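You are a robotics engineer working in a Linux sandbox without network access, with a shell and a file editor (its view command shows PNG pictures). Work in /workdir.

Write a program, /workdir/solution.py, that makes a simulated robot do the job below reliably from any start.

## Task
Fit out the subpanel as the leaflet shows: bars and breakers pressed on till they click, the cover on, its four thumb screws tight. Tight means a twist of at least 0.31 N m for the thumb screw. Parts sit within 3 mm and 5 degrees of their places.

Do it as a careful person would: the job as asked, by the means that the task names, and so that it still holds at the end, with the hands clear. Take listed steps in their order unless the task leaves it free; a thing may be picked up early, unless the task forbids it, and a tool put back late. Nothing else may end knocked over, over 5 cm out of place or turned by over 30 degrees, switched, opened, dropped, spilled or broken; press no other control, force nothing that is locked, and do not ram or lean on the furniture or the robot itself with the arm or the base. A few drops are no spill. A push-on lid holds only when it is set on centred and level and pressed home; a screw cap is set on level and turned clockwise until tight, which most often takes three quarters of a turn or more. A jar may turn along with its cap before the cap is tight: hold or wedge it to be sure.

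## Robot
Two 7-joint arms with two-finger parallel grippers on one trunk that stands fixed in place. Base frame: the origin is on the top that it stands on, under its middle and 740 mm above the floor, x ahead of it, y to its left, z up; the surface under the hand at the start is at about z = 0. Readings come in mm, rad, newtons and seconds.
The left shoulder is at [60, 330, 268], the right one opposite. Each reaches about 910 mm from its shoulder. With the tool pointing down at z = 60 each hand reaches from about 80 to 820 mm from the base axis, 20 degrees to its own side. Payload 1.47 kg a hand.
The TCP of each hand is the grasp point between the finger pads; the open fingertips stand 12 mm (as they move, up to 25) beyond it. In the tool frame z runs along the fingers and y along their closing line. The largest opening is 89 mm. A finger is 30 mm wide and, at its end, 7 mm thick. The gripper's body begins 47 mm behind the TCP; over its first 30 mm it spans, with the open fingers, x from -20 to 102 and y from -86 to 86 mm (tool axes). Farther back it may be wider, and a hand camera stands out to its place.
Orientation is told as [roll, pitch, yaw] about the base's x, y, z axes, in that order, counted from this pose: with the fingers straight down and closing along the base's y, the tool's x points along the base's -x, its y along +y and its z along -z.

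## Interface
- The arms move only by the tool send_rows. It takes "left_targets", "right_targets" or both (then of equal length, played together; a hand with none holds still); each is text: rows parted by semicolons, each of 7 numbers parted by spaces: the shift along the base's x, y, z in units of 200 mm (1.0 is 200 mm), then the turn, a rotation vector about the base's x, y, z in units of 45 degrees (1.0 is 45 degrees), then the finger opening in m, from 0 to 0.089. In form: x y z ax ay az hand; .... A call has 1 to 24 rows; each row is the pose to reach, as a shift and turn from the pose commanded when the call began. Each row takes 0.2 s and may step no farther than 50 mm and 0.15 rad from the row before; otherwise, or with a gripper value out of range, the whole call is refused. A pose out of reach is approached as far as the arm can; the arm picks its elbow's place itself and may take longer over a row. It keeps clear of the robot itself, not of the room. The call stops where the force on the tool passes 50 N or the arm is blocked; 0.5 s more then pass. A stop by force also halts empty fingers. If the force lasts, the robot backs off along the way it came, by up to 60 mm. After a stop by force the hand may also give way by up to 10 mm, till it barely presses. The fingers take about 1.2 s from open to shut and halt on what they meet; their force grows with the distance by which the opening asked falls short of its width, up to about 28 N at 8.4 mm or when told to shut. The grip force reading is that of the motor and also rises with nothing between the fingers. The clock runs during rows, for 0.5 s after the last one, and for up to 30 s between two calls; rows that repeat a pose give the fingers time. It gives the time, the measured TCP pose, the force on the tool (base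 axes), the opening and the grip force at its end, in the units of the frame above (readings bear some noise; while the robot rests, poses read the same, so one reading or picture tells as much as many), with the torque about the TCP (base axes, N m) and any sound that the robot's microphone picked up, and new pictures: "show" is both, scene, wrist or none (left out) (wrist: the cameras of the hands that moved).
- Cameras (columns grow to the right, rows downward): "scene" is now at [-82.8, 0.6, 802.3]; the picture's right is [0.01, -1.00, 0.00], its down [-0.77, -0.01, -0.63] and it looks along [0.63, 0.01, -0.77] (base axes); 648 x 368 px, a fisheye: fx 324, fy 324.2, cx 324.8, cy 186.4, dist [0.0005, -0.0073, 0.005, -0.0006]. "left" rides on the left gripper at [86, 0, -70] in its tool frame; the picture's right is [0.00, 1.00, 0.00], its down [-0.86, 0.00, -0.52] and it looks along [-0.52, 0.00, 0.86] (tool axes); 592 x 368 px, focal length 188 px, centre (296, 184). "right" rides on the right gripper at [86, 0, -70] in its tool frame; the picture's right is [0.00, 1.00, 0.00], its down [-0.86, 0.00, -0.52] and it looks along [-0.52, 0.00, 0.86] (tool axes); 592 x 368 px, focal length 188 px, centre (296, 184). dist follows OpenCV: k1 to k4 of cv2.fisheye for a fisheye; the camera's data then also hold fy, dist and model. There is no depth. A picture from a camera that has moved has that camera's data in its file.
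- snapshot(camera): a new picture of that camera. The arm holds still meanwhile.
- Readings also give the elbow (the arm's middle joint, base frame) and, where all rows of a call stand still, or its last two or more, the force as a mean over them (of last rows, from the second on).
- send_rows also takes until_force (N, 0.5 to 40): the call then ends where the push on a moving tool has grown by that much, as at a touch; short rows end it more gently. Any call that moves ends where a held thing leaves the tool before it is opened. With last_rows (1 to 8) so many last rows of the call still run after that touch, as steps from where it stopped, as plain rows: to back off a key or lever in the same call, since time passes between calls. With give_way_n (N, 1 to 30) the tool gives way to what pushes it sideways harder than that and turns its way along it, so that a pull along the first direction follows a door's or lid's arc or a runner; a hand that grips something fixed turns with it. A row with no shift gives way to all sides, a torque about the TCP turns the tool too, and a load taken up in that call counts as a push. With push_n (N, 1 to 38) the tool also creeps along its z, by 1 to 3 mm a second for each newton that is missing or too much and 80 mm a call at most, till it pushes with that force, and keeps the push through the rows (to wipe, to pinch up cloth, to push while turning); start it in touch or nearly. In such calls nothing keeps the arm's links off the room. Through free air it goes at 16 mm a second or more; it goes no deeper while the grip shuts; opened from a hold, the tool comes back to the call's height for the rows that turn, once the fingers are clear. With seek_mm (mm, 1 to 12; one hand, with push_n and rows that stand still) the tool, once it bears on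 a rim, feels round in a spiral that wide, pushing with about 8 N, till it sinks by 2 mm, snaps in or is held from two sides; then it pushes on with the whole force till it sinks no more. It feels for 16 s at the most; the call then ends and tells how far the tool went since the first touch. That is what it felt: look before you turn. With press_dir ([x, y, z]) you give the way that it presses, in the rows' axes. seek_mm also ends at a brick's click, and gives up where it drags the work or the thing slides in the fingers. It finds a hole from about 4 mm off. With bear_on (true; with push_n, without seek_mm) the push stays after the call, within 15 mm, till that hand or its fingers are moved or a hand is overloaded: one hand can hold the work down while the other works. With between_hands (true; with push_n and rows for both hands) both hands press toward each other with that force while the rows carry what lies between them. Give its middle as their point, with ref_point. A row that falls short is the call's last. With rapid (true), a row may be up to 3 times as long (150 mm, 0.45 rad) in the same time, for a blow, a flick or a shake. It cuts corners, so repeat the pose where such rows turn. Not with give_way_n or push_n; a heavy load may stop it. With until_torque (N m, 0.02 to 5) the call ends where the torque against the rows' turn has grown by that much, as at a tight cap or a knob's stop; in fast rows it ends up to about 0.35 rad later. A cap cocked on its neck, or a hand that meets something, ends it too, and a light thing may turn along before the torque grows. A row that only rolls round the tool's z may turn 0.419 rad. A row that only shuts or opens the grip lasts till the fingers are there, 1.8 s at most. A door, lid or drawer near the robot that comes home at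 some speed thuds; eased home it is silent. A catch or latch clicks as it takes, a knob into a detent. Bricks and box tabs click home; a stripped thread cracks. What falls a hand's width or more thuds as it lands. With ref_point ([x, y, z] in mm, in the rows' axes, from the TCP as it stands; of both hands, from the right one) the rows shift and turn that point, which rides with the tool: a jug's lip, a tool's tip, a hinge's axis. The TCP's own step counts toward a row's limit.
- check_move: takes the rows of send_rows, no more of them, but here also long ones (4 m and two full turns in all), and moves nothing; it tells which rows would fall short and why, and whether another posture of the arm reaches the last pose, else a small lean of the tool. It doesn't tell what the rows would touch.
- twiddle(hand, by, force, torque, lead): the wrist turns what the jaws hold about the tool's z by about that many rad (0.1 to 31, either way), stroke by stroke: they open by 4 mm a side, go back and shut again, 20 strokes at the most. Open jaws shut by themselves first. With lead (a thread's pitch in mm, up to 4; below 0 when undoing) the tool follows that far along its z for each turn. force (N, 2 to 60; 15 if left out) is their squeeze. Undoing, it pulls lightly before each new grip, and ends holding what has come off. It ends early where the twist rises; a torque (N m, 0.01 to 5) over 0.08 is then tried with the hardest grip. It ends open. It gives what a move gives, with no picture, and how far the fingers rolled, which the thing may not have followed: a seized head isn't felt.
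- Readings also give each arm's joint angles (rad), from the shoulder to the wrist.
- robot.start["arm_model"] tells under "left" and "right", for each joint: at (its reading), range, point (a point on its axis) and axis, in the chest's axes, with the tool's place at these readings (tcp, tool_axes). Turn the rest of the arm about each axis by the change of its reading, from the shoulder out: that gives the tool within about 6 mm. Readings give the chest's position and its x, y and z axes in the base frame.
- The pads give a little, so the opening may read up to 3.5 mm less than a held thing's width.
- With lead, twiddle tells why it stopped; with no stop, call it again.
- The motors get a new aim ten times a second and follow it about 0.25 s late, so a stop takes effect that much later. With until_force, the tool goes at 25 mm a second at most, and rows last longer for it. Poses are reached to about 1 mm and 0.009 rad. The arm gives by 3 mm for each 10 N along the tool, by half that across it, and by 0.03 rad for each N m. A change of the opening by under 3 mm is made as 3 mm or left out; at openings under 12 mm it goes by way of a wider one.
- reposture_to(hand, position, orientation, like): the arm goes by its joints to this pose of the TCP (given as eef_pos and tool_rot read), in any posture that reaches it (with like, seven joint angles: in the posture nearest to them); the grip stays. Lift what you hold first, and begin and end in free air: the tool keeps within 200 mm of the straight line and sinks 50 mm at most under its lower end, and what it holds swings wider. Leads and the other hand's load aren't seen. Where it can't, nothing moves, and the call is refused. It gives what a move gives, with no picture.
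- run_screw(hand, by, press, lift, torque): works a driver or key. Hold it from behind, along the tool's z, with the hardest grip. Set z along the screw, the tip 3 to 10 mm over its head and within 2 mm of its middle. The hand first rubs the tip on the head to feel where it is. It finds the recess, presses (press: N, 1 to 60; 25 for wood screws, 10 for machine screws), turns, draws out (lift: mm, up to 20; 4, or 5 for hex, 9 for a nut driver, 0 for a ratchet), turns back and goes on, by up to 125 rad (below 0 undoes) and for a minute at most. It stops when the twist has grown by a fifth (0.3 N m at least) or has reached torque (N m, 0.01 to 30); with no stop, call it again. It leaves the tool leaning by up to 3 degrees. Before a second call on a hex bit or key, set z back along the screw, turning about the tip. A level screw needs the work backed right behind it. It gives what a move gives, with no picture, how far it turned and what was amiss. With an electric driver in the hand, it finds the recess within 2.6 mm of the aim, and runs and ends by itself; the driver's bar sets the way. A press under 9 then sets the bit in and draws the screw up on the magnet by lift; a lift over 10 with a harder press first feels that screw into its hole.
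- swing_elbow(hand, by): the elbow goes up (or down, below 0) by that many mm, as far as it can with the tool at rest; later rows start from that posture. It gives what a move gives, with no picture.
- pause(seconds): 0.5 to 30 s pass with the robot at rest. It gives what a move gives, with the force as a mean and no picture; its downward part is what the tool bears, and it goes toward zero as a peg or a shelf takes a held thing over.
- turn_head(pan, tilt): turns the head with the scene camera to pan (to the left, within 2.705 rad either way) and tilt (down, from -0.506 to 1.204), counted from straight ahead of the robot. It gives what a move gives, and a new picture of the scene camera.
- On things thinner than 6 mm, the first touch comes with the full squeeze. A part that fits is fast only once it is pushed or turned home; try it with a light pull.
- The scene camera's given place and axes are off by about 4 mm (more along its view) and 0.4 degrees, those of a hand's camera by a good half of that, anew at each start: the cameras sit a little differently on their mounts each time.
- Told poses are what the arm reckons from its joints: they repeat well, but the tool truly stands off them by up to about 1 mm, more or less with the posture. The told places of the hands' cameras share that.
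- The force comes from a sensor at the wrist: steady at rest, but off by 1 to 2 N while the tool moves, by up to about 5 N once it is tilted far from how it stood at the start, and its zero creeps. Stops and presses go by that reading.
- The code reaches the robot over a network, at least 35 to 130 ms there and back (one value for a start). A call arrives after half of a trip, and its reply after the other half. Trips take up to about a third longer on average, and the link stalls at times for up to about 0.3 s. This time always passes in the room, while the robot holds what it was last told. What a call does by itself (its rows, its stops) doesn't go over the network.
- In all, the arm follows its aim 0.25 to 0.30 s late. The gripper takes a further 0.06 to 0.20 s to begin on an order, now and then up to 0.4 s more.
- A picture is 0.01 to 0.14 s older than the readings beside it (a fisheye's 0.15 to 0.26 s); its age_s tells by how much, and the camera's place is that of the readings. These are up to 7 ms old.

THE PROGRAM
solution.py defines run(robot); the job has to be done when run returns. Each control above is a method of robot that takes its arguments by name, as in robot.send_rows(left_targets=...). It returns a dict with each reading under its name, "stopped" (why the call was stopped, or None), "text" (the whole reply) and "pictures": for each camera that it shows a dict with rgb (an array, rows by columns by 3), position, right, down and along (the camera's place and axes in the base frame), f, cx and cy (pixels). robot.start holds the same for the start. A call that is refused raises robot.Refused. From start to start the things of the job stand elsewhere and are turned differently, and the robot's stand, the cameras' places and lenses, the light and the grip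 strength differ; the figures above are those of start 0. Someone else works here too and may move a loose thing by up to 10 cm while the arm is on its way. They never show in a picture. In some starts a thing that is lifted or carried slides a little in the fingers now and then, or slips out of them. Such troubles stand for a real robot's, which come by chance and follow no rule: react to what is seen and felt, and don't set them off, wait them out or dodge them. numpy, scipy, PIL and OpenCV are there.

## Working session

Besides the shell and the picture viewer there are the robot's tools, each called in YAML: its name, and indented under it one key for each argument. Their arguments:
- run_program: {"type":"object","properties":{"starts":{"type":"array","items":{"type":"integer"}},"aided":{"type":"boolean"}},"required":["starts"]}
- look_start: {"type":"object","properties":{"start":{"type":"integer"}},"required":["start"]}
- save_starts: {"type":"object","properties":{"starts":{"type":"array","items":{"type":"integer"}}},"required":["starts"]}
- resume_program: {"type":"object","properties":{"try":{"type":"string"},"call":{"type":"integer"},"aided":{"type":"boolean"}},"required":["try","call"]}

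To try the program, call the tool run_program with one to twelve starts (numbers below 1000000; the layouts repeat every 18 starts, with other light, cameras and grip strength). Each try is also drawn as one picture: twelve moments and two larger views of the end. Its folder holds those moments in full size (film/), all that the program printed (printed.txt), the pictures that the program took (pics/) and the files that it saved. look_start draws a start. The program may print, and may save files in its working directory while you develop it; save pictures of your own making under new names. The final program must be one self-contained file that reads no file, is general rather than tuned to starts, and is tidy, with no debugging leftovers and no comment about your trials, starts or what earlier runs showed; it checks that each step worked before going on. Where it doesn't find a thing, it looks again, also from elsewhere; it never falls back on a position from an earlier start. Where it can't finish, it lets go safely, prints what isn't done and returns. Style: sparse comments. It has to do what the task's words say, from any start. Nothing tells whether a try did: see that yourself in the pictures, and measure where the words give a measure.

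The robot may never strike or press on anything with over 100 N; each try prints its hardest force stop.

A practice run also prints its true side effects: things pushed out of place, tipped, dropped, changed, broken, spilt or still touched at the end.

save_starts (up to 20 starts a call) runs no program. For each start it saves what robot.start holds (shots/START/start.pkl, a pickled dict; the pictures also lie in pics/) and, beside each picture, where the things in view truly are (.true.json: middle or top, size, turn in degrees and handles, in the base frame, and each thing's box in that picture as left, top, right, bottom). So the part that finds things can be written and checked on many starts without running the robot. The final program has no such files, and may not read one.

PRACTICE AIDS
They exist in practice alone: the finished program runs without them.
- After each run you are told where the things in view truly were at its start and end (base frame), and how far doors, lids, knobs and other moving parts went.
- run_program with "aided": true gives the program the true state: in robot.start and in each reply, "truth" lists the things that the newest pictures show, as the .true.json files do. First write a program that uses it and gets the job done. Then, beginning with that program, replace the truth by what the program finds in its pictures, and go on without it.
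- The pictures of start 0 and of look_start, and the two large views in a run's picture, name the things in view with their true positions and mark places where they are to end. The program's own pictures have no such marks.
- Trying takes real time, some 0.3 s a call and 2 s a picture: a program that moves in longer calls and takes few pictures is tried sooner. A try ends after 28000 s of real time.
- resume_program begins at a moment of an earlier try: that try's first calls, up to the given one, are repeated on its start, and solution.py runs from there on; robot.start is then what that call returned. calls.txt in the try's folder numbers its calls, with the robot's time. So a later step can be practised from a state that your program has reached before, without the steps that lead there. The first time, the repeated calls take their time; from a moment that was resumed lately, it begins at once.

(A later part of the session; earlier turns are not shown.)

```bash
cd /workdir && sed -n 1,330p src/h_job.py
```

```text
# ---------------------------------------------------------------- the job

class Entry(NamedTuple):
    """Heights above a part's place: where to look, where to start feeling, and where it may be let go."""
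    look: float
    feel: float
    free: float


BREAKER_ENTRY, BAR_ENTRY, SCREW_ENTRY, TABLE_ENTRY = Entry(68, 47, 5), Entry(32, 9, 3.8), Entry(19, 10, 2.2), Entry(30, 8, 4)
NUDGES = (0.9, -0.9, 1.8, -1.8, 0, 2.7, -2.7)
COUNTS = {"green": 1, "red": 3, "blue": 3, "white": 2, "screw": 4, "copper": 1, "silver": 1}
TWIST, STROKE = 0.42, 220
LOWEST_EYE = BOX_TOP + 55


class Job:
    def __init__(self, robot):
        self.shared = shared = dict(robot.start, latched=0)
        self.left, self.right = self.hands = [Hand(robot, name, shared) for name in ("left", "right")]
        self.hand = self.left
        self.box = self.board = self.board_home = self.cover = None
        self.loose, self.fitted = [], []

    def known(self, but=None):
        things = [(BOX, self.box), (BOARD, self.board), (COVER, self.cover)]
        things += [(part.shape, part.pose) for part in self.fitted + self.loose if part is not but]
        return [(shape, T) for shape, T in things if T is not None]

    def use(self, hand):
        for other in self.hands:
            if other is not hand:
                other.park()
        self.hand = hand
        return hand

    def upright_at(self, point, yaws, ease=0.92):
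        """The hand and the upright pose that are best for work at a point; the hand in use is preferred."""
        choices = [(hand, pointing_down(point, yaw)) for hand in self.hands for yaw in yaws]

        def cost(choice):
            hand, T = choice
            strain = max(hand.strain(T), hand.strain(shift(z=hand.too_low(T)) @ T))
            return max(strain, ease) + 0.04 * (hand is not self.hand) + 0.003 * norm(rotvec(T @ inv(hand.pose)))
        return min(choices, key=cost)

    def view_from(self, hand, T):
        self.use(hand).travel(hand.within_reach(T), 89)
        return hand.look()

    # ------------------------------------------------------------ finding

    def prepare(self):
        self.right.unwind()
        self.left.unwind()
        for y in (60, -140, 260):
            overview = self.view_from(self.left, pointing_down((520, y, 330), 180))
            self.box = find_box(overview)
            if self.box is not None:
                break
        else:
            raise Trouble("the box was not found")
        self.calibrate(self.right)
        self.calibrate(self.left)
        views = [overview]
        for y in (330, 200, 460):
            views.append(self.view_from(self.left, pointing_down((500, self.box[1, 3] + y, 300), 180)))
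            self.board = find_board(views, self.known())
            if self.board is not None:
                self.survey()
                self.board_home = self.board[:3, 3]
                return
        raise Trouble("the board with the parts was not found")

    def calibrate(self, hand):
        """Finds a hand camera's errors from several pictures of the empty box."""
        views = []
        for yaw, x, y, z, lean in ((180, -30, 0, 200, 0), (180, 10, 0, 150, 20), (90, 0, 40, 200, 0), (90, 0, 0, 130, 0), (30, 30, 0, 200, 0)):
            T = frame(self.box[:3, 3]) @ pointing_down((x, y * hand.side, z), yaw * hand.side) @ spin(Y, -lean)
            views.append(self.view_from(hand, T))
        found = fit(BOX_MARKS, self.box, views, "xyc", (10, 8, 6, 4, 3), lens=hand.lens)
        found = fit(BOX, found.pose, views, "xyc", (3, 2, 1.5, 1.5), lens=hand.lens)
        if found.match < 0.5:
            raise Trouble(f"the {hand.name} camera does not make out the box")
        self.box = found.pose
        balance(views[0], self.box)

    def survey(self, keep=None):
        """Looks the board over and lists the loose parts anew."""
        places = ((-60, 0, 200, 180), (80, 130, 190, 180), (80, -110, 190, 180), (110, -60, 190, 90))
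        views = [self.view_from(self.left, frame(self.board[:3, 3]) @ pointing_down(place[:3], place[3])) for place in places]
        self.loose = [part for part in self.loose if part is keep or self.in_box(part.middle)]
        levels = Relief(self.known()).levels
        for kind, count in COUNTS.items():
            if kind == "screw":
                board = find_board(views[:3], [thing for thing in self.known() if thing[0] is not BOARD])
                self.board = self.board if board is None else board
            count -= sum(part.kind == kind for part in self.fitted + self.loose)
            if count > 0:
                self.loose += [Part(kind, T) for T in find_parts(kind, count, views, self.known(), levels)]
        return views

    def in_box(self, point, margin=0.0):
        return bool((abs(apply(inv(self.box), point)[:2]) < BOX_HALF + margin).all())

    def on_board(self, point):
        return point[2] > BOARD_TOP - 1 and bool((abs(apply(inv(self.board), point)[:2]) < BOARD_HALF + 25).all())

    def track_box(self, view, wide=False, more=()):
        """Follows the box, with all that is in it, to where a picture shows it."""
        if view.eye[2] < LOWEST_EYE:
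            return True
        shape, start = (BOX, self.box) if self.cover is None else (COVER, self.cover)
        others = [(part.shape, part.pose) for part in self.fitted + list(more)]
        places = itertools.product((-75, 0, 75), (-75, 0, 75), range(-16, 17, 2)) if wide else [(0, 0, 0)]
        guesses = [start @ shift(x, y) @ spin(Z, yaw) for x, y, yaw in places]
        seen = fit(shape, start, [view], "xyc", (3, 2, 1.5, 1.5), others)
        if seen.match < 0.6:
            seen = max(seen, best_fit(shape, guesses, [view], 38 if wide else 6, "xyc", others=others), key=lambda f: f.match)
        if seen.match < 0.4:
            return False
        moved = seen.pose @ inv(start)
        for part in self.fitted + [part for part in self.loose if self.in_box(part.middle) and part not in more]:
            part.pose = moved @ part.pose
        self.box, self.cover = moved @ self.box, None if self.cover is None else seen.pose
        return True

    def refind_box(self):
        for y in (0, 60, -60):
            hand, T = self.upright_at(self.box[:3, 3] + (-20, y, 240), [180])
            if self.track_box(self.view_from(hand, T), wide=True):
                return
        raise Trouble("the box is not where it was")

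    def close_views(self, point, known):
        """Two pictures of a point, from sides on which nothing hides it."""
        hand, _ = self.upright_at(point + 60 * Z, [180])
        rim = point + np.array([(0, 0, 0), (10, 0, 0), (-10, 0, 0), (0, 10, 0), (0, -10, 0)])
        poses, costs = {}, {}
        for yaw in range(0, 360, 30):
            T = hand.within_reach(pointing_down((*point[:2], max(point[2] + 75, 130)), yaw))
            eye = apply(T, (86, 0, -70))
            hidden = sum(shape.hides(apply(inv(P), eye), apply(inv(P), rim), -0.5).sum() for shape, P in nearby(known, point))
            poses[yaw] = T
            costs[yaw] = hidden + norm((T[:3, 3] - point)[:2]) / 40 + 50 * (hand.strain(T) > 1) + 0.1 * norm(rotvec(T @ inv(hand.pose)))
        pairs = [(a, b) for a in poses for b in poses if abs(wrap(a - b)) in (90, 120)]
        return [self.view_from(hand, poses[yaw]) for yaw in min(pairs, key=lambda pair: 1.1 * costs[pair[0]] + costs[pair[1]])]

    def inspect(self, kind, point, guess=None):
        """Looks closely for a part at or near a point; one that shows only at a distance is looked at again."""
        known = self.known()
        levels = Relief(known).levels
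        for _ in range(2):
            views = self.close_views(point, known)
            found = find_parts(kind, 1, views, known, levels, guess, self.in_box(point, 30) and self.cover is None)
            if not found:
                return None
            guess = found[0]
            part = Part(kind, guess)
            if norm((part.middle - point)[:2]) < 35:
                break
            point = part.middle
        part.sure = True
        self.loose.append(part)
        return part

    def hunt(self, kind):
        """Searches for a part: over the board, then over the box and the rest of the table."""
        views = self.survey()
        for part in [part for part in self.loose if part.kind == kind]:
            self.loose.remove(part)
            found = self.inspect(kind, part.middle, part.pose)
            if found:
                return found
        tried = []
        for x, y in [(None, None), (-30, 80), (-30, -80), (-30, 560), (-130, 330), (130, 80), (-130, 80), (-30, -330), (-30, -520)]:
            if x is not None:
                hand, T = self.upright_at(self.box[:3, 3] + (x, y, 210), [180])
                views = [self.view_from(hand, T)]
            marks = [seed for view in views for seed in seeds(kind, view, self.known(), x is not None)]
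            fresh = 0
            for _, point, _ in sorted(marks, key=lambda seed: -seed[0]):
                if fresh < (4 if x is None else 2) and all(norm((point - other)[:2]) > 45 for other in tried):
                    fresh += 1
                    tried.append(point)
                    with suppress(Trouble):
                        found = self.inspect(kind, point)
                        if found:
                            return found
        return None

    def locate(self, kind, goal, part):
        """A loose part of this kind whose pose is known well, if possible the one last handled."""
        if part not in self.loose:
            parts = [part for part in self.loose if part.kind == kind]
            part = min(parts, key=lambda p: norm(p.middle - goal[:3, 3]) + 300 * p.turns_needed, default=None)
        if part and part.sure:
            return part
        found = None
        if part:
            self.loose.remove(part)
            found = self.inspect(kind, part.middle, part.pose)
            if found and norm(found.middle - part.middle) < 8:
                found.failed, found.doubted = part.failed, part.doubted
        return found or self.hunt(kind)

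    # ------------------------------------------------------------ moving parts

    def free_holes(self):
        holes = [self.box @ shift(x, y, SCREW_REST) for x, y in SCREW_HOLES]
        return [T for T in holes if not any(part.is_at(T) for part in self.fitted + self.loose)]

    def resting_places(self, part, turns, relief, hand):
        """Poses on open ground near the board where a part may be set down for this hand, with their costs."""
        grid = self.board[:3, 3] + [(x, y, 0) for x in range(-100, 141, 20) for y in range(-100, 241, 20)]
        room = relief.room(grid) - (25 if part.kind == "screw" else 52)
        strain = hand.strain(np.array([pointing_down(point + 140 * Z, 180) for point in grid]))
        stretch = (np.linalg.norm((grid - hand.shoulder)[:, :2], axis=1) - 430).clip(0) / 10 * (turns > 0)
        costs = np.where((room > 0) & (strain < 0.98), 0.1 * (60 - room).clip(0) + np.linalg.norm(grid - part.middle, axis=1) / 100 + stretch, np.inf)
        targets, extras = [], []
        for _ in range(5):
            point, cost = grid[costs.argmin()], costs.min()
            costs[np.linalg.norm(grid - point, axis=1) < 70] = np.inf
            for rest, yaw in itertools.product(part.rests(turns) if cost < np.inf else [], range(0, 360, 15)):
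                T = resting(part.shape, spin(Z, yaw) @ rest)
                targets.append(frame((point - part.shape.middle(T)) * [1, 1, 0] + relief.levels(point)[0] * Z) @ T)
                extras.append(cost)
        if turns == 1 and targets:
            nexts = np.array([[axes(part.shape.middle(T) + 8 * Z, side * np.cross(T[:3, 2], Z), -Z - 1.2 * T[:3, 2]) @ shift(z=-22)
                               for T in targets] for side in (1, -1)])
            later = [effort(hand, poses, 90) + 50 * (relief.margins_kept(poses, body_points(40)) < 4) for poses in nexts]
            extras += np.min(later, 0).clip(0, 60) - 15
        return targets, extras

    def plan(self, part, goal):
        """A move straight to the goal or, failing that, to where the part can be taken better."""
        others = self.known(but=part)
        here = Relief(others)
        yaws = range(0, 360, 15) if part.kind == "screw" else (0, 180) if part.kind in BAR_PLACES else (0,)
        finisher = min(self.hands, key=lambda hand: norm(hand.shoulder - goal[:3, 3]))
        options = [(0, [goal @ spin(Z, yaw) for yaw in yaws], 0, here)]
        if part.kind in COLOURS:
            # Between two neighbours the fingers cannot follow a breaker all the way: it slides down the last bit.
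            options.append((12, [goal], 0, Relief([(shape, T if shape is BOX else shift(z=-MOST_DROP) @ T) for shape, T in others])))
        if part.kind == "screw" and not (part.turns_needed == 0 and self.in_box(part.middle)):
            holes = [T for T in self.free_holes() if finisher.strain(T @ pointing_down((0, 0, 100), 180)) < 1]
            options.append((8, [T @ spin(Z, yaw) for T in holes for yaw in yaws], 0, here))
        picker = min(self.hands, key=lambda hand: norm(hand.shoulder - part.middle))
        for turns in range(part.turns_needed + 1):
            taker = finisher if turns == part.turns_needed == 0 and not part.failed else picker
            options.append((60 + 30 * turns + 80 * (turns == part.turns_needed), *self.resting_places(part, turns, here, taker), here))
        best = None
        for (cost, targets, extras, relief), hand in itertools.product(options, self.hands):
            extras = np.add(extras, cost + 4 * (hand is not self.hand))
            best = plan_move(hand, part, np.array(targets), extras, here, relief, best.cost if best else np.inf) or best
        return best

    def push_free(self, part, goal, limit):
        """Slides a hemmed-in part, or the board beside it, if that makes a move cheaper than `limit`; tells whether it did."""
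        def displace(parts, way):
            for other in parts:
                other.pose = frame(way) @ other.pose
            self.board = self.board if part in parts else frame(way) @ self.board

        hand, others = min(self.hands, key=lambda hand: norm(hand.shoulder - part.middle)), self.known(but=part)
        riders = [other for other in self.loose if other is not part and self.on_board(other.middle)]
        aboard = [self.board] + [other.pose for other in riders]
        fixed = Relief([thing for thing in self.known() if all(thing[1] is not T for T in aboard)])
        around, beside = Relief(others), Relief([thing for thing in self.known() if thing[0] is not BOARD])
        options = [(*push, [part]) for push in itertools.islice(pushes(hand, part.shape, part.pose, (30, 50, 80, 120), 1, around, around), 8)]
        options += [(cost + 30, T, way, riders) for cost, T, way in pushes(hand, BOARD, self.board, (20,), 8, fixed, beside)
                    if norm(self.board[:3, 3] + way - self.board_home) < 42]
        best = None
        for cost, T, way, parts in options:
            displace(parts, way)
            move = self.plan(part, goal)
            displace(parts, -way)
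            if move and move.cost + cost / 2 < limit:
                limit, best = move.cost + cost / 2, (T, way, parts)
        if best is None:
            return False
        T, way, parts = best
        self.use(hand).travel(shift(z=40) @ T, 0)
        if hand.ease_to(T[2, 3]):
            raise Trouble("the fingers met something")
        displace(parts, way)
        part.sure = False
        hand.slide(way + 5 * unit(way), 2.5, until_force=8 if part in parts else 28)
        hand.slide(-3 * unit(way))
        if part not in parts:
            self.survey(keep=part)
        return True

    def pick(self, part, move):
        """Takes a part up and tells the tool's pose on it."""
        hand = self.use(move.hand)
        hand.travel(shift(z=45) @ part.pose @ move.grasp, move.opening)
        views, others = [hand.look()], nearby(self.known(but=part), part.middle)
        dofs = "xy" if part.kind == "screw" else "xyc"
        seen = best_fit(part.shape, [part.pose], views, 4, dofs, (3, 2, 1.5, 1.5), others)
        if seen.match > 0.35 and norm(part.shape.middle(seen.pose) - part.middle) < 4.5:
            part.pose = seen.pose
        elif not part.doubted and len(views[0].outline(part.shape, part.pose, others)[0]) > 20:
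            part.doubted = True
            raise Trouble("it is not where it was")
        T = part.pose @ move.grasp
        part.failed.append(T)
        hand.swing(shift(z=42) @ T)
        if hand.ease_to(T[2, 3]) and hand.at[2] > T[2, 3] + 2:
            raise Trouble("the fingers met something")
        hand.grip(0)
        if abs(hand.opening - move.width) > 2.5:
            raise Trouble(f"the fingers closed to {hand.opening} mm, not {move.width}")
        grasp = inv(part.pose) @ T @ frame((inv(T) @ hand.pose)[:3, 3] * [1, 0, 1])
        hand.hold(part.shape, grasp)
        return grasp

    def lift(self, hand):
        """Draws a held thing gently off its place, giving way sideways where it sticks."""
        height = hand.at[2] + 14
        for _ in range(4):
            rest = hand.force
            if not hand.ease_to(height, 1.5, 5):
                hand.rise(12)
                return
            hand.slide(0.3 * (hand.force - rest) * [1, 1, 0] - Z)
        raise Trouble("it sticks where it is")
```

```bash
cd /workdir && sed -n 331,640p src/h_job.py
```

```text
    def aim(self, part, hand, place, grasp, height):
        """Brings a held part right over a place in the box by sight; tells that place and the tool's pose on the part."""
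        for _ in range(3):
            view = hand.look()
            held = in_hand(part.kind, grasp, view)
            hand.hold(part.shape, held)
            part.pose = hand.pose @ inv(held)
            if not self.track_box(view, more=[part]):
                raise Trouble("the box does not show where it was")
            target = self.box @ place
            if part.kind == "screw" and view.eye[2] > LOWEST_EYE:
                hole = fit(COVER_HOLE, target, [view], "xy", (3, 2, 1.5), [(part.shape, part.pose)])
                target = hole.pose if hole.match > 0.45 and norm((hole.pose - target)[:3, 3]) < 2.5 else target
            T = shift(z=height) @ target @ held
            near = norm(rotvec(T @ inv(hand.pose))) < 0.05 and norm((T[:3, 3] - hand.at)[:2]) < 4
            hand.swing(T)
            if near:
                break
        return target, held

    def feel_in(self, part, hand, T, entry, stop=-2.0):
        """Lowers a held part till the tool is `stop` above T, feeling for the way in where it catches."""
        def arrived():
            hand.ease_to(T[2, 3] + stop, 1.4 if entry is BREAKER_ENTRY else 1.0)
            return hand.at[2] - T[2, 3] < max(entry.free, stop + 1.5)
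        if hand.ease_to(T[2, 3] + entry.feel, 4, 5):
            return False
        if arrived():
            return True
        if entry is BREAKER_ENTRY:
            for nudge in NUDGES:
                aside = (T[:3, 3] + nudge * self.box[:3, 1] - hand.at) * [1, 1, 0]
                hand.rows([2 * Z, 2 * Z + aside])
                if arrived():
                    return True
        elif entry is not TABLE_ENTRY:
            for _ in range(2):
                hand.seek()
                if hand.at[2] - T[2, 3] < entry.free:
                    return True
        return False

    def put(self, part, move, grasp):
        """Sets a held part down at the move's target."""
        hand, target, in_box = move.hand, move.target, self.in_box(move.target[:3, 3])
        entry = SCREW_ENTRY if part.kind == "screw" else BAR_ENTRY if part.kind in BAR_PLACES else BREAKER_ENTRY
        entry, place, held, stop = entry if in_box else TABLE_ENTRY, inv(self.box) @ target, grasp, -2.0
        hand.travel(shift(z=entry.look) @ target @ grasp)
        for _ in range(2):
            if in_box:
                target, held = self.aim(part, hand, place, grasp, entry.look)
            else:
                held = in_hand(part.kind, grasp, hand.look())
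                hand.swing(shift(z=entry.look) @ target @ held)
            T = target @ held
            if entry is BREAKER_ENTRY:
                stop = clearance(Relief([(other.shape, other.pose) for other in self.fitted]), T, move)
            if self.feel_in(part, hand, T, entry, stop):
                hand.release(move.release)
                part.pose, part.sure, part.failed, part.doubted = target, in_box, [], False
                return
            hand.ease_to(T[2, 3] + entry.look, 3, 8)
        raise Trouble("it does not go into its place")

    def carry(self, part, move):
        """Takes a part to the move's target or, failing that, back to where it was."""
        part.sure, hand = False, move.hand
        grasp = self.pick(part, move)
        origin = part.pose
        try:
            self.lift(hand)
            try:
                self.put(part, move, grasp)
            except Slipped:
                raise
            except Trouble:
                part.pose = origin
                hand.travel(shift(z=20) @ origin @ grasp)
                in_hole = part.kind == "screw" and part.turns_needed == 0
                self.feel_in(part, hand, origin @ grasp, SCREW_ENTRY if in_hole else TABLE_ENTRY)
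                hand.release(move.opening)
                raise
        except Slipped:
            part.pose, part.failed = hand.pose @ inv(grasp), []
            below = Relief(self.known(but=part)).levels(part.middle)[0]
            part.pose = shift(z=below - apply(part.pose, part.shape.points)[:, 2].min()) @ part.pose
            for other in self.loose:
                other.sure &= norm(other.middle - part.middle) > 110
            raise

    def bring_nearer(self, part, goal):
        move = self.plan(part, goal)
        cost = move.cost if move else np.inf
        if cost > AWKWARD and not part.is_at(goal) and self.push_free(part, goal, cost):
            return
        if move:
            self.carry(part, move)
        elif not part.is_at(goal):
            raise Trouble("there is no room to grasp it")

    def let_go(self):
        """Sets down what a hand holds, opens it a little and lifts it clear."""
        hand = self.hand
        if len(hand.load):
            with suppress(Slipped):
                hand.ease_to(hand.at[2] - apply(hand.pose, hand.load)[:, 2].min(), 2)
        if hand.asked < 3 < hand.opening:
            hand.release(hand.opening + 6)
        hand.rise()

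    # ------------------------------------------------------------ fastening

    def press_on(self, part):
        """Presses a bar, or a breaker beside its toggle, with shut fingertips."""
        spot, turn = ((0, 0, BAR_TOP), 90) if part.kind in BAR_PLACES else ((-19, 0, BREAKER_TOP), 0)
        yaw = heading(self.box[:3, 0]) + turn
        self.hand.rise()
        hand, T = self.upright_at(apply(part.pose, spot) + tip_reach(0) * Z, (yaw, yaw + 180))
        self.use(hand).travel(shift(z=16) @ T, 0)
        sits = hand.ease_to(T[2, 3] - 4, 1.2) and hand.at[2] < T[2, 3] + 5
        if sits:
            hand.press(T[2, 3] - 5)
        hand.slide((0, 0, 30))
        if not sits:
            raise Trouble("it does not sit in its place")

    def press_home(self, *more):
        """Presses the nearest bars and breakers till each of them has been heard to latch; one may spring up again."""
        parts = [part for part in self.fitted + list(more) if part.kind != "screw"]
        centre = more[0].middle if more else self.hand.at
        for part in sorted(parts, key=lambda part: norm(part.middle - centre)):
            if self.shared["latched"] < len(parts) and (self.cover is None or part.kind in COLOURS):
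                self.press_on(part)
        if self.shared["latched"] < len(parts):
            raise Trouble("it did not click")

    def tighten(self, part):
        """Turns a screw that stands in its hole down till it is tight, and checks that its knob has come down."""
        self.hand.rise()
        point = apply(part.pose, (0, 0, 16.5 + tip_reach(25)))
        hand, _ = self.upright_at(point, [180], 0.88)
        T = pointing_down(point, heading(point - hand.shoulder) + 180 + STROKE / 2)
        self.use(hand).travel(shift(z=30) @ T, 37)
        seen = fit(part.shape, part.pose, [hand.look()], "xy", (3, 2, 1.5, 1.5))
        pose = seen.pose if seen.match > 0.45 and norm((seen.pose - part.pose)[:3, 3]) < 2.5 else part.pose
        T = frame((pose - part.pose)[:3, 3]) @ T
        hand.swing(shift(z=20) @ T)
        if hand.ease_to(T[2, 3]) and hand.at[2] > T[2, 3] + 2:
            raise Trouble("the fingers met something")
        for n in range(1, 13):
            stopped = hand.move("twiddle", hand=hand.name, by=STROKE * DEG, force=15, torque=TWIST, lead=1.0)
            if stopped:
                break
            hand.swing(shift(z=-min(0.4 * n, 2.5)) @ T)
        hand.slide((0, 0, 30), opening=40)
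        hand.swing(shift(z=30) @ T)
        seen = fit(part.shape, shift(z=-2) @ pose, [hand.look()], "z", (4, 3, 2, 1.5, 1.5))
        if "torque asked for" not in (stopped or "") or (seen.match > 0.45 and seen.pose[2, 3] > SCREW_REST - 1.2):
            raise Trouble("it does not turn down tight")

    def install(self, kind, place):
        """Brings a part of this kind to a place in the box and fastens it there."""
        part, misfit = None, False
        for _ in range(16):
            try:
                part = self.locate(kind, self.box @ place, part)
                if part is None:
                    break
                if misfit or not part.is_at(self.box @ place):
                    misfit = False
                    self.bring_nearer(part, self.box @ place)
                if part.is_at(self.box @ place):
                    part.pose, part.sure, misfit = self.box @ place, False, True
                    self.tighten(part) if kind == "screw" else self.press_home(part)
                    self.loose.remove(part)
                    self.fitted.append(part)
                    return
            except Trouble as why:
                print(f"{kind}: {why}; trying again")
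                if part:
                    part.sure = False
                self.let_go()
                if self.in_box(self.hand.at, 30) or "box" in str(why):
                    self.refind_box()
        raise Trouble("it could not be fitted" if part else "it was not found")

    # ------------------------------------------------------------ the cover

    def locate_cover(self, guess):
        """The cover's pose, from a search and then from two pictures right above it."""
        known = [thing for thing in self.known() if thing[0] is BOX]
        places = [self.box[:3, 3] + (x, y, 0) for x, y in ((0, -370), (0, -200), (0, -520), (0, 0))]
        for place in places if guess is None else [guess[:3, 3]] + places:
            views = [self.view_from(self.right, pointing_down((place[0] - 20, place[1], 300), 180))]
            on_box = self.in_box(place, 60)
            cover = find_cover(views, [] if on_box else known, 65 if on_box else 20, [] if guess is None else [guess])
            if cover is not None:
                views.append(self.view_from(self.right, pointing_down(cover[:3, 3] + (0, 20, 190), -90)))
                seen = fit(COVER, cover, views, "xyzabc", (6, 4, 3, 2, 1.5))
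                if seen.match > 0.45:
                    return seen.pose
        return None

    def cover_in_hand(self, grasp, view):
        """The tool's pose on the held cover, which may have sagged about the line between the fingertips."""
        fits = [fit(COVER, about(inv(grasp), 5 * Z, spin(Y, sag)), [view.from_tool()], "xyzabc", (10, 8, 6, 4, 3, 2, 1.5))
                for sag in range(-12, 31, 6)]
        start = max(fits, key=lambda f: f.match).pose
        fits = [fit(COVER, start @ shift(y=slide), [view.from_tool()], "xyzabc", (5, 3, 2, 1.5)) for slide in range(-16, 17, 4)]
        seen = max(fits, key=lambda f: f.match)
        if seen.match < 0.45:
            raise Trouble("it does not show in the hand")
        self.right.hold(COVER, inv(seen.pose))
        return inv(seen.pose)

    def pick_cover(self, cover, seat):
        """Takes the cover where a handle bends down, so that it cannot swing about the handle."""
        hand = self.right
        grasps = np.array([pointing_down((a * HANDLE[0], b * 35, COVER_THICK + 1 + tip_reach(10)), -90 * b) for a in (1, -1) for b in (1, -1)])
        grasp = grasps[(effort(hand, cover @ grasps, 100) + effort(hand, seat @ grasps, 60)).argmin()]
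        hand.travel(shift(z=50) @ cover @ grasp, 36)
        seen = fit(COVER, cover, [hand.look()], "xyc", (5, 4, 3, 2, 1.5))
        if seen.match < 0.45:
            raise Trouble("it is not where it was")
        T = seen.pose @ grasp
        hand.swing(shift(z=45) @ T)
        if hand.ease_to(T[2, 3]) and hand.at[2] > T[2, 3] + 3:
            raise Trouble("the fingers met something")
        hand.grip(0)
        if not 6 < hand.opening < 14:
            raise Trouble("the handle is not between the fingers")
        hand.hold(COVER, grasp)
        self.lift(hand)
        return self.cover_in_hand(grasp, hand.look())

    def put_cover(self, grasp, place):
        """Carries the cover high enough for it to sag on the way, levels it and lowers it round the breakers."""
        hand = self.right
        hand.slide((0, 0, max(0, 290 - hand.at[2])), 8)
        hand.swing(shift(z=150) @ self.box @ place @ grasp)
        for n, nudge in enumerate(((0, 0), (0, 0), (0, 1.2), (0, -1.2), (1, 0), (-1, 0))):
            for height in (110, 60, 34, 26)[2 * bool(n):]:
                grasp = self.cover_in_hand(grasp, hand.look())
                T = shift(*nudge) @ self.box @ place @ grasp
                hand.swing(shift(z=height) @ T)
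            hand.ease_to(T[2, 3] - 3, 1.0)
            if hand.at[2] - T[2, 3] < 4:
                hand.release(30)
                return
            hand.ease_to(T[2, 3] + 34, 2, 8)
        raise Trouble("it does not go round the breakers")

    def install_cover(self):
        cover = None
        self.track_box(self.view_from(self.right, pointing_down(self.box[:3, 3] + (0, 20, 190), -90)))
        for _ in range(8):
            try:
                cover = self.locate_cover(cover)
                if cover is None:
                    break
                place = shift(z=BOX_TOP) @ spin(Z, 180 * (angle(self.box[:3, 0], cover[:3, 0]) > 90))
                seat = self.box @ place
                if abs(apply(cover, COVER.points) - apply(seat, COVER.points)).max() < 3:
                    self.cover = seat
                    return
                self.put_cover(self.pick_cover(cover, seat), place)
                cover = seat
            except Trouble as why:
                print(f"cover: {why}; trying again")
                self.let_go()
        raise Trouble("it could not be put on" if cover is not None else "it was not found")


def run(robot):
    job = Job(robot)
    steps = [("finding the box and the parts", job.prepare)]
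    steps += [(f"{metal} bar", partial(job.install, metal, shift(*at, BAR_SEAT))) for metal, at in BAR_PLACES.items()]
    steps += [(f"{colour} breaker in slot {int(slot)}", partial(job.install, colour, shift(0, (slot - 5.5) * SLOT_PITCH, BREAKER_SEAT)))
              for colour, slot in BREAKER_STEPS]
    steps += [("cover", job.install_cover)]
    steps += [(f"thumb screw {n}", partial(job.install, "screw", shift(*at, SCREW_REST))) for n, at in enumerate(SCREW_HOLES, 1)]
    steps += [("all breakers latched", job.press_home)]
    try:
        while steps:
            steps[0][1]()
            print("done:", steps.pop(0)[0])
    except Trouble as why:
        print(f"{steps[0][0]}: {why}")
        print("not done:", ", ".join(name for name, _ in steps))
    with suppress(Trouble):
        job.let_go()
        job.hand.park()
```

```bash
cd /workdir && cat dev/dbg.py; echo -----; cat dev/tum.py; echo -----; cat dev/w4.py; echo ----; cat dev/sub.py dev/util.py dev/data.py
```

```text
import pickle as _pk, time as _time, sys as _sys, traceback as _tb
np.set_printoptions(precision=1, suppress=True, linewidth=200)
_LOG, _S, _N, _JOB, _STATES = [], {}, [0], [], []
_F = open('trace.txt', 'w')
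def _t(*a):
    print('%4.0f #%d' % (_S.get('clock', 0), _N[0]), *a, file=_F, flush=True)
def _who(skip=2):
    names, f = [], _sys._getframe(skip)
    while f and len(names) < 5:
        n = f.f_code.co_name
        if not n.startswith(('_', '<')) and n not in ('call', 'rows', 'run', 'install', 'move', 'slide', 'carry'): names.append(n)
        f = f.f_back
    return '<'.join(names[:4])
def _p(T):
    return '%s tilt %.0f yaw %.1f' % (T[:3, 3], angle(T[:3, 2], Z), heading(T[:3, 0]))
def lean_and_yaw(T):
    lean = unit(np.cross(-Z, T[:3, 2])) * angle(-Z, T[:3, 2]) * DEG
    return lean, heading(-(frame(turn=-lean) @ T)[:3, 0])
_call0 = Hand.call
def _call(self, control, **a):
    _N[0] += 1
    try: r = _call0(self, control, **a)
    except Trouble as e:
        _N[0] -= 1; _t('  REFUSED', control, e); raise
    _S.update(self.shared)
    if control != 'snapshot':
        lean, yaw = lean_and_yaw(self.pose)
        extra = [l[:200] for l in r['text'].splitlines() if not l.startswith(('clock', 'left_', 'right_', 'chest', 'head', 'truth', 'pictures', 'left joints', 'right joints', 'stops so', 'hardest press'))]
        extra = [e.replace('the force on the tool changed by as much as was asked', 'TOUCH')[:(60 if 'TOUCH' in e or 'as much as' in e else 200)] for e in extra]
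        _t('    .', self.name[0], _who(), self.at, 'ln', (lean[:2] / DEG).round(), 'yaw %.0f' % yaw, 'F', self.force, *(['T', (1000 * np.array(self.shared[self.name + '_torque'])).round()] if r['stopped'] else []), 'op', self.opening, *extra, 'J', (np.array(self.shared[self.name + '_joint angles']) / DEG).round().astype(int))
    return r
Hand.call = _call
_look0 = Hand.look
def _look(self):
    v = _look0(self)
    picture = self.shared['pictures'][self.name]
    _LOG.append(dict(picture, tool=self.pose, opening=self.opening, cam=self.name, lens=self.lens.copy(), gain=self.gain.copy(), tag=_who(), truth=self.shared.get('truth'), clock=self.shared['clock'], call=_N[0], joints=self.shared[self.name + '_joint angles']))
    _t('   look', len(_LOG) - 1, self.name[0], _who())
    return v
Hand.look = _look
def _wrap(owner, name, before=None, after=None):
    f0 = owner[name] if isinstance(owner, dict) else getattr(owner, name)
    def _f(*a, **k):
        if before: before(*a, **k)
        c = _time.process_time()
        r = f0(*a, **k)
        if after: after(r, _time.process_time() - c, *a, **k)
        return r
    owner.__setitem__(name, _f) if isinstance(owner, dict) else setattr(owner, name, _f)
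def _state(job):
    return dict(call=_N[0], box=job.box, board=job.board, cover=job.cover, hand=job.hand.name, lens=[h.lens.copy() for h in job.hands], gain=[h.gain.copy() for h in job.hands],
                loose=[(p.kind, p.pose, p.sure, list(p.failed)) for p in job.loose], fitted=[(p.kind, p.pose) for p in job.fitted])
def _plan(m, c, job, part, goal):
    _STATES.append(dict(_state(job), what='plan', part=job.loose.index(part), goal=goal))
    if not m: return _t('PLAN none', part.kind, _p(part.pose), 'cpu %.1f' % c)
    a, b = part.pose @ m.grasp, m.target @ m.grasp
    _t('PLAN', part.kind, _p(part.pose), '->', _p(m.target), m.hand.name, 'cost %.0f w %s op %s rel %s' % (m.cost, m.width, m.opening, m.release), 'g', m.grasp[:3, 3], 'leans %.0f %.0f' % (angle(a[:3, 2], -Z), angle(b[:3, 2], -Z)), 'cpu %.1f' % c)
_wrap(Job, 'plan', after=_plan)
_wrap(Job, 'install', before=lambda job, kind, place: (_JOB.append(job), _STATES.append(dict(_state(job), what='install ' + kind)), _t('INSTALL', kind, place[:3, 3])))
_wrap(Job, 'install_cover', before=lambda job: (_STATES.append(dict(_state(job), what='cover')), _t('INSTALL cover')))
_wrap(Job, 'survey', after=lambda r, c, job, keep=None: (_t('SURVEY cpu %.0f board' % c, _p(job.board)), [_t('   ', p.kind, _p(p.pose)) for p in job.loose]))
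_wrap(Job, 'calibrate', after=lambda r, c, job, h: _t('CAL', h.name, _p(job.box), (h.lens / LENS_DOUBT)))
_wrap(Job, 'inspect', after=lambda r, c, job, kind, point, guess=None: _t('INSPECT', kind, point, '->', r and _p(r.pose), 'cpu %.0f' % c))
_wrap(Job, 'hunt', before=lambda job, kind: _t('HUNT', kind))
_wrap(Job, 'push_free', before=lambda job, part, goal, limit: _t('PUSH', part.kind))
_wrap(Job, 'let_go', before=lambda job: _t('LET GO'))
_wrap(Job, 'locate_cover', after=lambda r, c, job, g: _t('COVER', r is not None and _p(r)))
_fit0 = fit
def fit(shape, start, views, *a, **k):
    r = _fit0(shape, start, views, *a, **k)
    n = _sys._getframe(1).f_code.co_name
    if n in ('sighted', 'track_box', 'tighten', 'cover_in_hand', 'pick_cover', 'locate_cover', 'calibrate', 'press_home', 'put_cover', 'check'):
        _t('  fit', n, 'd', (r.pose - start)[:3, 3], 'turn', rotvec(r.pose @ inv(start)) / DEG, 'm %.2f' % r.match)
    return r
_best0 = best_fit
def best_fit(shape, guesses, *a, **k):
    r = _best0(shape, guesses, *a, **k)
    if _sys._getframe(1).f_code.co_name in ('pick', 'track_box'):
        _t('  fit', _sys._getframe(1).f_code.co_name, 'd', (r.pose - guesses[0])[:3, 3], 'turn', rotvec(r.pose @ inv(guesses[0])) / DEG, 'm %.2f' % r.match)
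    return r
_wrap(globals(), 'in_hand', after=lambda r, c, kind, grasp, view: _t('  in_hand d', (inv(r) - inv(grasp))[:3, 3], 'turn', rotvec(inv(r) @ grasp) / DEG, 'm %.2f' % _fit0(SHAPES[kind], inv(r), [view.from_tool()], '', (1.5,)).match))
_print0 = print
def print(*a, **k):
    if 'file' in k: return _print0(*a, **k)
    _t('PRINT', *a)
    if not str(a[0]).startswith('done'): _print0('%.0f' % _S.get('clock', 0), *a)
_run0 = run
def run(robot):
    try: _run0(robot)
    except Exception:
        _t(_tb.format_exc()); _print0(_tb.format_exc()[-900:])
    finally:
        _t('END'); _print0('end', _S.get('clock'), 'calls', _N[0], 'pics', len(_LOG), 'cpu %.0f' % _time.process_time())
        for l in _LOG: l['rgb'] = cv2.imencode('.png', l['rgb'])[1]
        _pk.dump(_LOG, open('log.pkl', 'wb')); _pk.dump(_STATES, open('states.pkl', 'wb'))
-----

class Signs:
    """What in a picture speaks for or against an unknown part of some kind, given the things already known."""

    def __init__(self, view, kind, known, relief):
        self.view, self.shape = view, SHAPES[kind]
        pixels = np.dstack(np.meshgrid(*map(np.arange, view.size[::-1])))
        slope = view.on_level(pixels, 0) - view.eye
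        self.ground = np.zeros(view.size, np.float32)
        for z in np.arange(2, 96, 2):
            self.ground[relief.height[relief.cells(view.eye + slope * (1 - z / view.eye[2]))] >= z] = z
        self.ground[view.free == 0] = 999
        rgb, unknown = view.img * view.gain, view.beside(known, True)
        names = ("black", kind) if kind in COLOURS else ("black" if kind == "screw" else kind,) * 2
        tones = [tone(rgb, name) for name in names]
        self.tones = np.array([np.minimum(2 * t - 1, np.where(unknown, most, 0.1 * most)) for t, most in zip(tones, (0.5, 1))])
        self.bank = np.array([cv2.dilate(layer.astype(np.int16), np.ones((3, 3))) for layer in view.bank])

    def lookup(self, points):
        pixels = self.view.project(points)
        u, v = ((pixels[..., k] + 0.5).astype(int).clip(0, self.view.size[1 - k] - 1) for k in (0, 1))
        return pixels, u, v, points[..., 2] > self.ground[v, u] - 2

    def rate(self, poses, edges):
        R, at = poses[:, :3, :3].transpose(0, 2, 1), poses[:, None, :3, 3]
        eye = unit(np.einsum("ni,nij->nj", self.view.eye - poses[:, :3, 3], poses[:, :3, :3]) - self.shape.middle(np.eye(4)))
        points, normals, top = self.shape.skin
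        _, u, v, shown = self.lookup(points @ R + at)
        score = (self.tones[top, v, u] * (1 + 2 * top) * shown * (eye @ normals.T).clip(0)).mean(1) * 4
        if edges:
            rows = self.shape.rows[::2]
            one, other = eye @ rows[:, 6:9].T, eye @ rows[:, 9:12].T
            pixels, u, v, shown = self.lookup(rows[:, :3] @ R + at)
            along = self.view.project((rows[:, :3] + rows[:, 3:6]) @ R + at) - pixels
            layer = 16 + np.round(np.arctan2(-along[..., 0], along[..., 1]) * 8 / np.pi).astype(int) % 8
            shown &= (one * other < 0) | ((one > 0) & (other > 0) & (rows[:, 15] > 0))
            score += edges * ((self.bank[layer, v, u] / 127 - 0.15) * shown).mean(1) * 2.5
        return score


def tumbled(kind, views, known, point, span, verbose=False):
    shape, relief, chance = SHAPES[kind], Relief(known), np.random.default_rng(0)
    signs = [Signs(view, kind, known, relief) for view in views]
    middle = shape.middle(np.eye(4))

    def placed(turns, middles):
        poses = np.tile(np.eye(4), (len(middles), 1, 1))
        poses[:, :3, :3] = turns
        poses[:, :3, 3] = middles - turns @ middle
        return poses

    def sunk(poses):
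        points = shape.skin[0][::3] @ poses[:, :3, :3].transpose(0, 2, 1) + poses[:, None, :3, 3]
        return relief.height[relief.cells(points)] - points[..., 2]

    def rate(poses, edges):
        depth = sunk(poses)
        return sum(s.rate(poses, edges) for s in signs) / len(signs) - 2 * (depth > 2).mean(1) + 0.01 * (depth.max(1) + 4).clip(None, 0)
    n = 12000
    poses = placed(Rotation.random(n, random_state=1).as_matrix(), point + chance.uniform(-span, span, (n, 3)) * [1, 1, 0])
    poses[:, 2, 3] += np.quantile(sunk(poses), 0.96, 1)
    scores = np.concatenate([rate(some, 0) for some in np.split(poses, 6)])
    for keep, step, edges in ((400, 9, 0), (250, 7, 0), (200, 5, 0.5), (150, 4, 1), (100, 3, 1), (80, 2.5, 1), (60, 2, 1), (50, 1.5, 1), (40, 1, 1)):
        poses = poses[np.argsort(-scores)[:keep]]
        brood = 2400 // keep
        steps = chance.normal(0, step, (keep, brood, 6)) * (np.arange(brood) > 0)[:, None]
        steps = steps.reshape(-1, 6)
        parents = np.repeat(poses, brood, 0)
        poses = placed(Rotation.from_rotvec(steps[:, 3:] / 35).as_matrix() @ parents[:, :3, :3], parents[:, :3, 3] + parents[:, :3, :3] @ middle + 0.7 * steps[:, :3])
        scores = rate(poses, edges).reshape(keep, brood)
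        poses, scores = poses.reshape(keep, brood, 4, 4)[np.arange(keep), scores.argmax(1)], scores.max(1)
    others = nearby(known, point)
    fits = [fit(shape, T, views, "xyzabc", (4, 3, 2, 1.5, 1.5), others) for T in poses[np.argsort(-scores)[:20]]]
    final = rate(np.array([f.pose for f in fits]), 0)
    if verbose:
        for f, s, c in list(zip(fits, np.sort(-scores), final))[:verbose]: print('   %.2f col %.2f m %.2f ev %.0f' % (-s, c, f.match, f.evidence), shape.middle(f.pose).round(), f.pose[:3, 2], f.pose[:3, 0])
    return max(zip(fits, final), key=lambda pair: pair[0].match + 0.5 * pair[1])
-----
import sys,time; sys.path.insert(0,'/workdir/dev')
from data import *
load_src(globals())
PIVOT=np.array([13.,0,19])
def cih(grasp,view,w):
    views=[view.from_tool()]
    pivot=apply(grasp,PIVOT)
    def merit(f): return f.match - w*norm(apply(f.pose,pivot)-PIVOT)
    start=max((fit(COVER, about(inv(grasp), PIVOT, spin(Y, sag)), views, "xyzabc", (8, 6, 4, 3, 2, 1.5)) for sag in range(-8, 49, 4)),key=merit).pose
    seen=max((fit(COVER, start @ shift(y=slide), views, "xyzabc", (5, 3, 2, 1.5)) for slide in range(-16, 17, 4)),key=merit)
    return inv(seen.pose),seen.match
for run in sorted(glob.glob('runs/02[02]_start*')):
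    L=getlog(run); o=[]
    for k,l in enumerate(L):
        if l['tag'].startswith('pick_cover') and l['opening']>20:
            gs=[pointing_down((a * HANDLE[0], 35, COVER_THICK + 1 + tip_reach(10)), -90) for a in (1,-1)]; first=True
        elif l['tag'].startswith(('pick_cover','put_cover')) and len(o)<6:
            v=views(globals(),[l],True)[0]; x=[x for x in l['truth'] if x['name'].startswith('dead')][0]
            if first:
                g=min(gs,key=lambda g: norm(COVER.middle(l['tool']@inv(g))[:2]-x['centre'][:2])); first=False
            g,m=cih(g,v,float(sys.argv[1]))
            o.append('%.2f:%.1f'%(m,norm((apply(l['tool']@inv(g),(0,0,18))-x['centre'])[:2])))
    if o: print(run[5:],*o)
----
def sub(name, *pairs):
    p='/workdir/src/'+name; s=open(p).read()
    for old,new in zip(pairs[::2],pairs[1::2]):
        assert s.count(old)==1,(s.count(old),old)
        s=s.replace(old,new)
    open(p,'w').write(s)
def between(name,a,b,new):
    p='/workdir/src/'+name; s=open(p).read()
    i=s.index(a); j=len(s) if b is None else s.index(b,i)
    open(p,'w').write(s[:i]+new+s[j:])
import pickle,sys,glob,os
import numpy as np,cv2
np.set_printoptions(precision=2,suppress=True,linewidth=170)
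def load_src(g,*names):
    for f in sorted(glob.glob('/workdir/src/*.py')):
        if not names or os.path.basename(f)[0] in names: exec(compile(open(f).read(),f,'exec'),g)
def draw(g,view,items,sc=3,crop=None,gamma=.7,pad=25):
    im=cv2.resize(view.rgb[...,::-1],None,fx=sc,fy=sc,interpolation=cv2.INTER_CUBIC);im=(255*(im/255.)**gamma).astype(np.uint8)
    allp=[]
    for k,(sh,T) in enumerate(items):
        idx=sh.seen(g['apply'](g['inv'](T),view.eye));P=g['apply'](T,sh.rows[idx,:3]);uv=view.project(P);ok=view.shows(P)
        for p,o in zip(uv,ok):
            if o: cv2.circle(im,tuple(int(v) for v in ((p+.5)*sc-.5)*8),int(7 if sc<4 else 11),[(0,255,255),(255,0,255),(255,255,0),(0,255,0)][k%4],-1,cv2.LINE_AA,3)
        allp.append(uv)
    if crop:
        c=view.project(items[0][1][:3,3]) if len(crop)==2 else crop[2:]
        w,h=crop[:2];x=int(np.clip(c[0]-w/2,0,592-w));y=int(np.clip(c[1]-h/2,0,368-h))
        im=im[int(y*sc):int(y*sc)+int(h*sc),int(x*sc):int(x*sc)+int(w*sc)]
    return im
def sheet(ims,cols,name='/workdir/v/m.png'):
    ims=list(ims)
    while len(ims)%cols: ims.append(ims[0]*0)
    cv2.imwrite(name,np.vstack([np.hstack(ims[i:i+cols]) for i in range(0,len(ims),cols)]))
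def getlog(run):
    L=pickle.load(open(run+'/log.pkl','rb'))
    for l in L:
        if l['rgb'].ndim<3: l['rgb']=cv2.imdecode(l['rgb'],1)
    return L
import sys; sys.path.insert(0,'/workdir/dev')
from util import *
def runs(s): return f'/workdir/runs/00{8 if s in (0,1,2,3,4,5,6,8) else 9}_start{s}'
BOXY={0:-120,1:-120,2:-120,3:-20,4:-20,5:-120,6:-120,7:-70,8:-120,9:-20,10:-120,11:-20,12:-20,13:80,14:-70,15:-120,16:-120,17:-70}
def log(s): return getlog(runs(s) if isinstance(s,int) else s)
def views(g,L,own=False):
    lens={'left':np.zeros(10),'right':np.zeros(10)}
    gain={'left':np.ones(3),'right':np.ones(3)}
    return [g['View'](l,l['tool'],l['opening'],l['lens'] if own else lens[l['cam']],l['gain'] if own else gain[l['cam']]) for l in L]
class FakeRobot:
    Refused=Exception
    def __init__(s): s.start={h+k:v for h in ('left','right') for k,v in (('_eef_pos',[400,0,300]),('_tool_rot',[0,0,0]))}
def job_from(g,s):
    job=g['Job'](FakeRobot()); job.box,job.board,job.cover=s['box'],s['board'],s['cover']; job.board_home=job.board[:3,3]
    job.hand=job.left if s['hand']=='left' else job.right
    job.fitted=[g['Part'](k,T) for k,T in s['fitted']]
    for k,T,sure,failed in s['loose']:
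        p=g['Part'](k,T); p.sure,p.failed=sure,list(failed); job.loose.append(p)
    return job
```

```bash
cd /workdir && cat dev/t11.py | head -60; ls runs | tail -20; cat dev/tr.sh; cat dev/truth.py
```

```text
def run(robot):
    job = restore(robot)
    h, cover = job.right, None
    def tilt():
        v = h.look()
        x = [x for x in job.shared['truth'] if x['name'].startswith('dead')][0]
        return '%d' % x['tilt']
    for y, gap, lean, roll in VARIANTS:
        cover = job.locate_cover(cover)
        gs = []
        for a, b in itertools.product((1, -1), (1, -1)):
            g = pointing_down((a * HANDLE[0], b * y, COVER_THICK + tip_reach(10)), -90 * b)
            pivot = (a * HANDLE[0], b * y, HANDLE[2])
            g = about(about(g, pivot, spin(X, lean * b)), pivot, spin(Y, -roll * a))
            low = apply(g, corners((-15, -12.5, tip_reach(10)), (15, 12.5, tip_reach(10))))[:, 2].min()
            gs.append(g @ shift(z=(low - COVER_THICK - gap) / -g[2, 2]))
        gs = np.array(gs)
        T = cover @ gs[effort(h, cover @ gs, 100).argmin()]
        h.travel(T @ shift(z=-50), 22)
        h.slide(T[:3, 3] - h.at, 2.5, until_force=4)
        h.grip(0)
        out = [h.opening]
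        try:
            h.slide((0, 0, 30), 2)
            h.slide((0, 0, 80), 12)
            out.append(tilt())
            h.slide((0, 0, 130), 8)
            top = h.pose
            out.append(tilt())
            for _ in range(3):
                if int(out[-1]) > 20: break
                h.swing(shift(y=300) @ top)
                h.swing(top)
                out.append(tilt())
            h.swing(shift(z=110) @ T)
            h.ease_to(T[2, 3], 4, 8)
        except Trouble as e:
            out.append(str(e))
        _print0(y, gap, lean, roll, out)
        h.grip(22)
        h.slide(-50 * h.pose[:3, 2])
VARIANTS = [(45.5, 1, 0, 0), (42, 1, 0, 0), (49, 1, 0, 0), (53, 1, 0, 0), (45.5, 5, 0, 0), (45.5, 1, 15, 0), (45.5, 1, -15, 0), (45.5, 1, 0, 0), (39, 1, 0, 0), (45.5, 1, 30, 0)]
020_start17
020_start2
020_start3
020_start5
020_start7
020_start9
021_start5
022_start0
022_start10
022_start12
022_start13
022_start15
022_start5
022_start6
022_start8
023_start6
024_start6
025_start6
026_start0
027_start0
#!/bin/bash
# tr.sh run t0 t1 [all]
f=/workdir/runs/$1/trace.txt
if [ "$4" = all ]; then awk -v a=$2 -v b=$3 '$1>=a && $1<=b' $f
elif [ "$4" = top ]; then awk -v a=$2 -v b=$3 '$1>=a && $1<=b' $f | grep -v '^ *[0-9]* #[0-9]*     \.' | grep -v ' look '
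else awk -v a=$2 -v b=$3 '$1>=a && $1<=b' $f | grep -v 'follow<\|settle_at<'; fi | sed 's/hardest press of base, trunk or arm so far: [0-9]* N//; s/stopped in row \([0-9]*\) ([a-z]* hand): /@\1 /; s/; the commanded.*//; s/<carry//; s/slide<lower/lower/; s/  */ /g; s/-0\.\([] ]\)/0\1/g; s/\.\([] ]\)/\1/g' | cut -c1-190
import sys; sys.path.insert(0,'/workdir/dev')
from data import *
L=pickle.load(open('runs/%s/log.pkl'%sys.argv[1],'rb')); t0,t1=(float(a) for a in sys.argv[3:5]) if len(sys.argv)>3 else (0,1e9); seen=[]
for i,l in enumerate(L):
    for x in l['truth'] or []:
        key=(tuple(x['centre']),x['tilt'])
        if sys.argv[2] in x['name'] and all(np.abs(np.subtract(key[0],k[0])).max()>1.5 or abs(key[1]-k[1])>3 for k in seen):
            seen.append(key)
            if t0<=l['clock']<=t1: print(i,l['clock'],l['tag'][:30],x['name'][:8],x['centre'],'yaw',x['yaw'],'tilt',x['tilt'])
```

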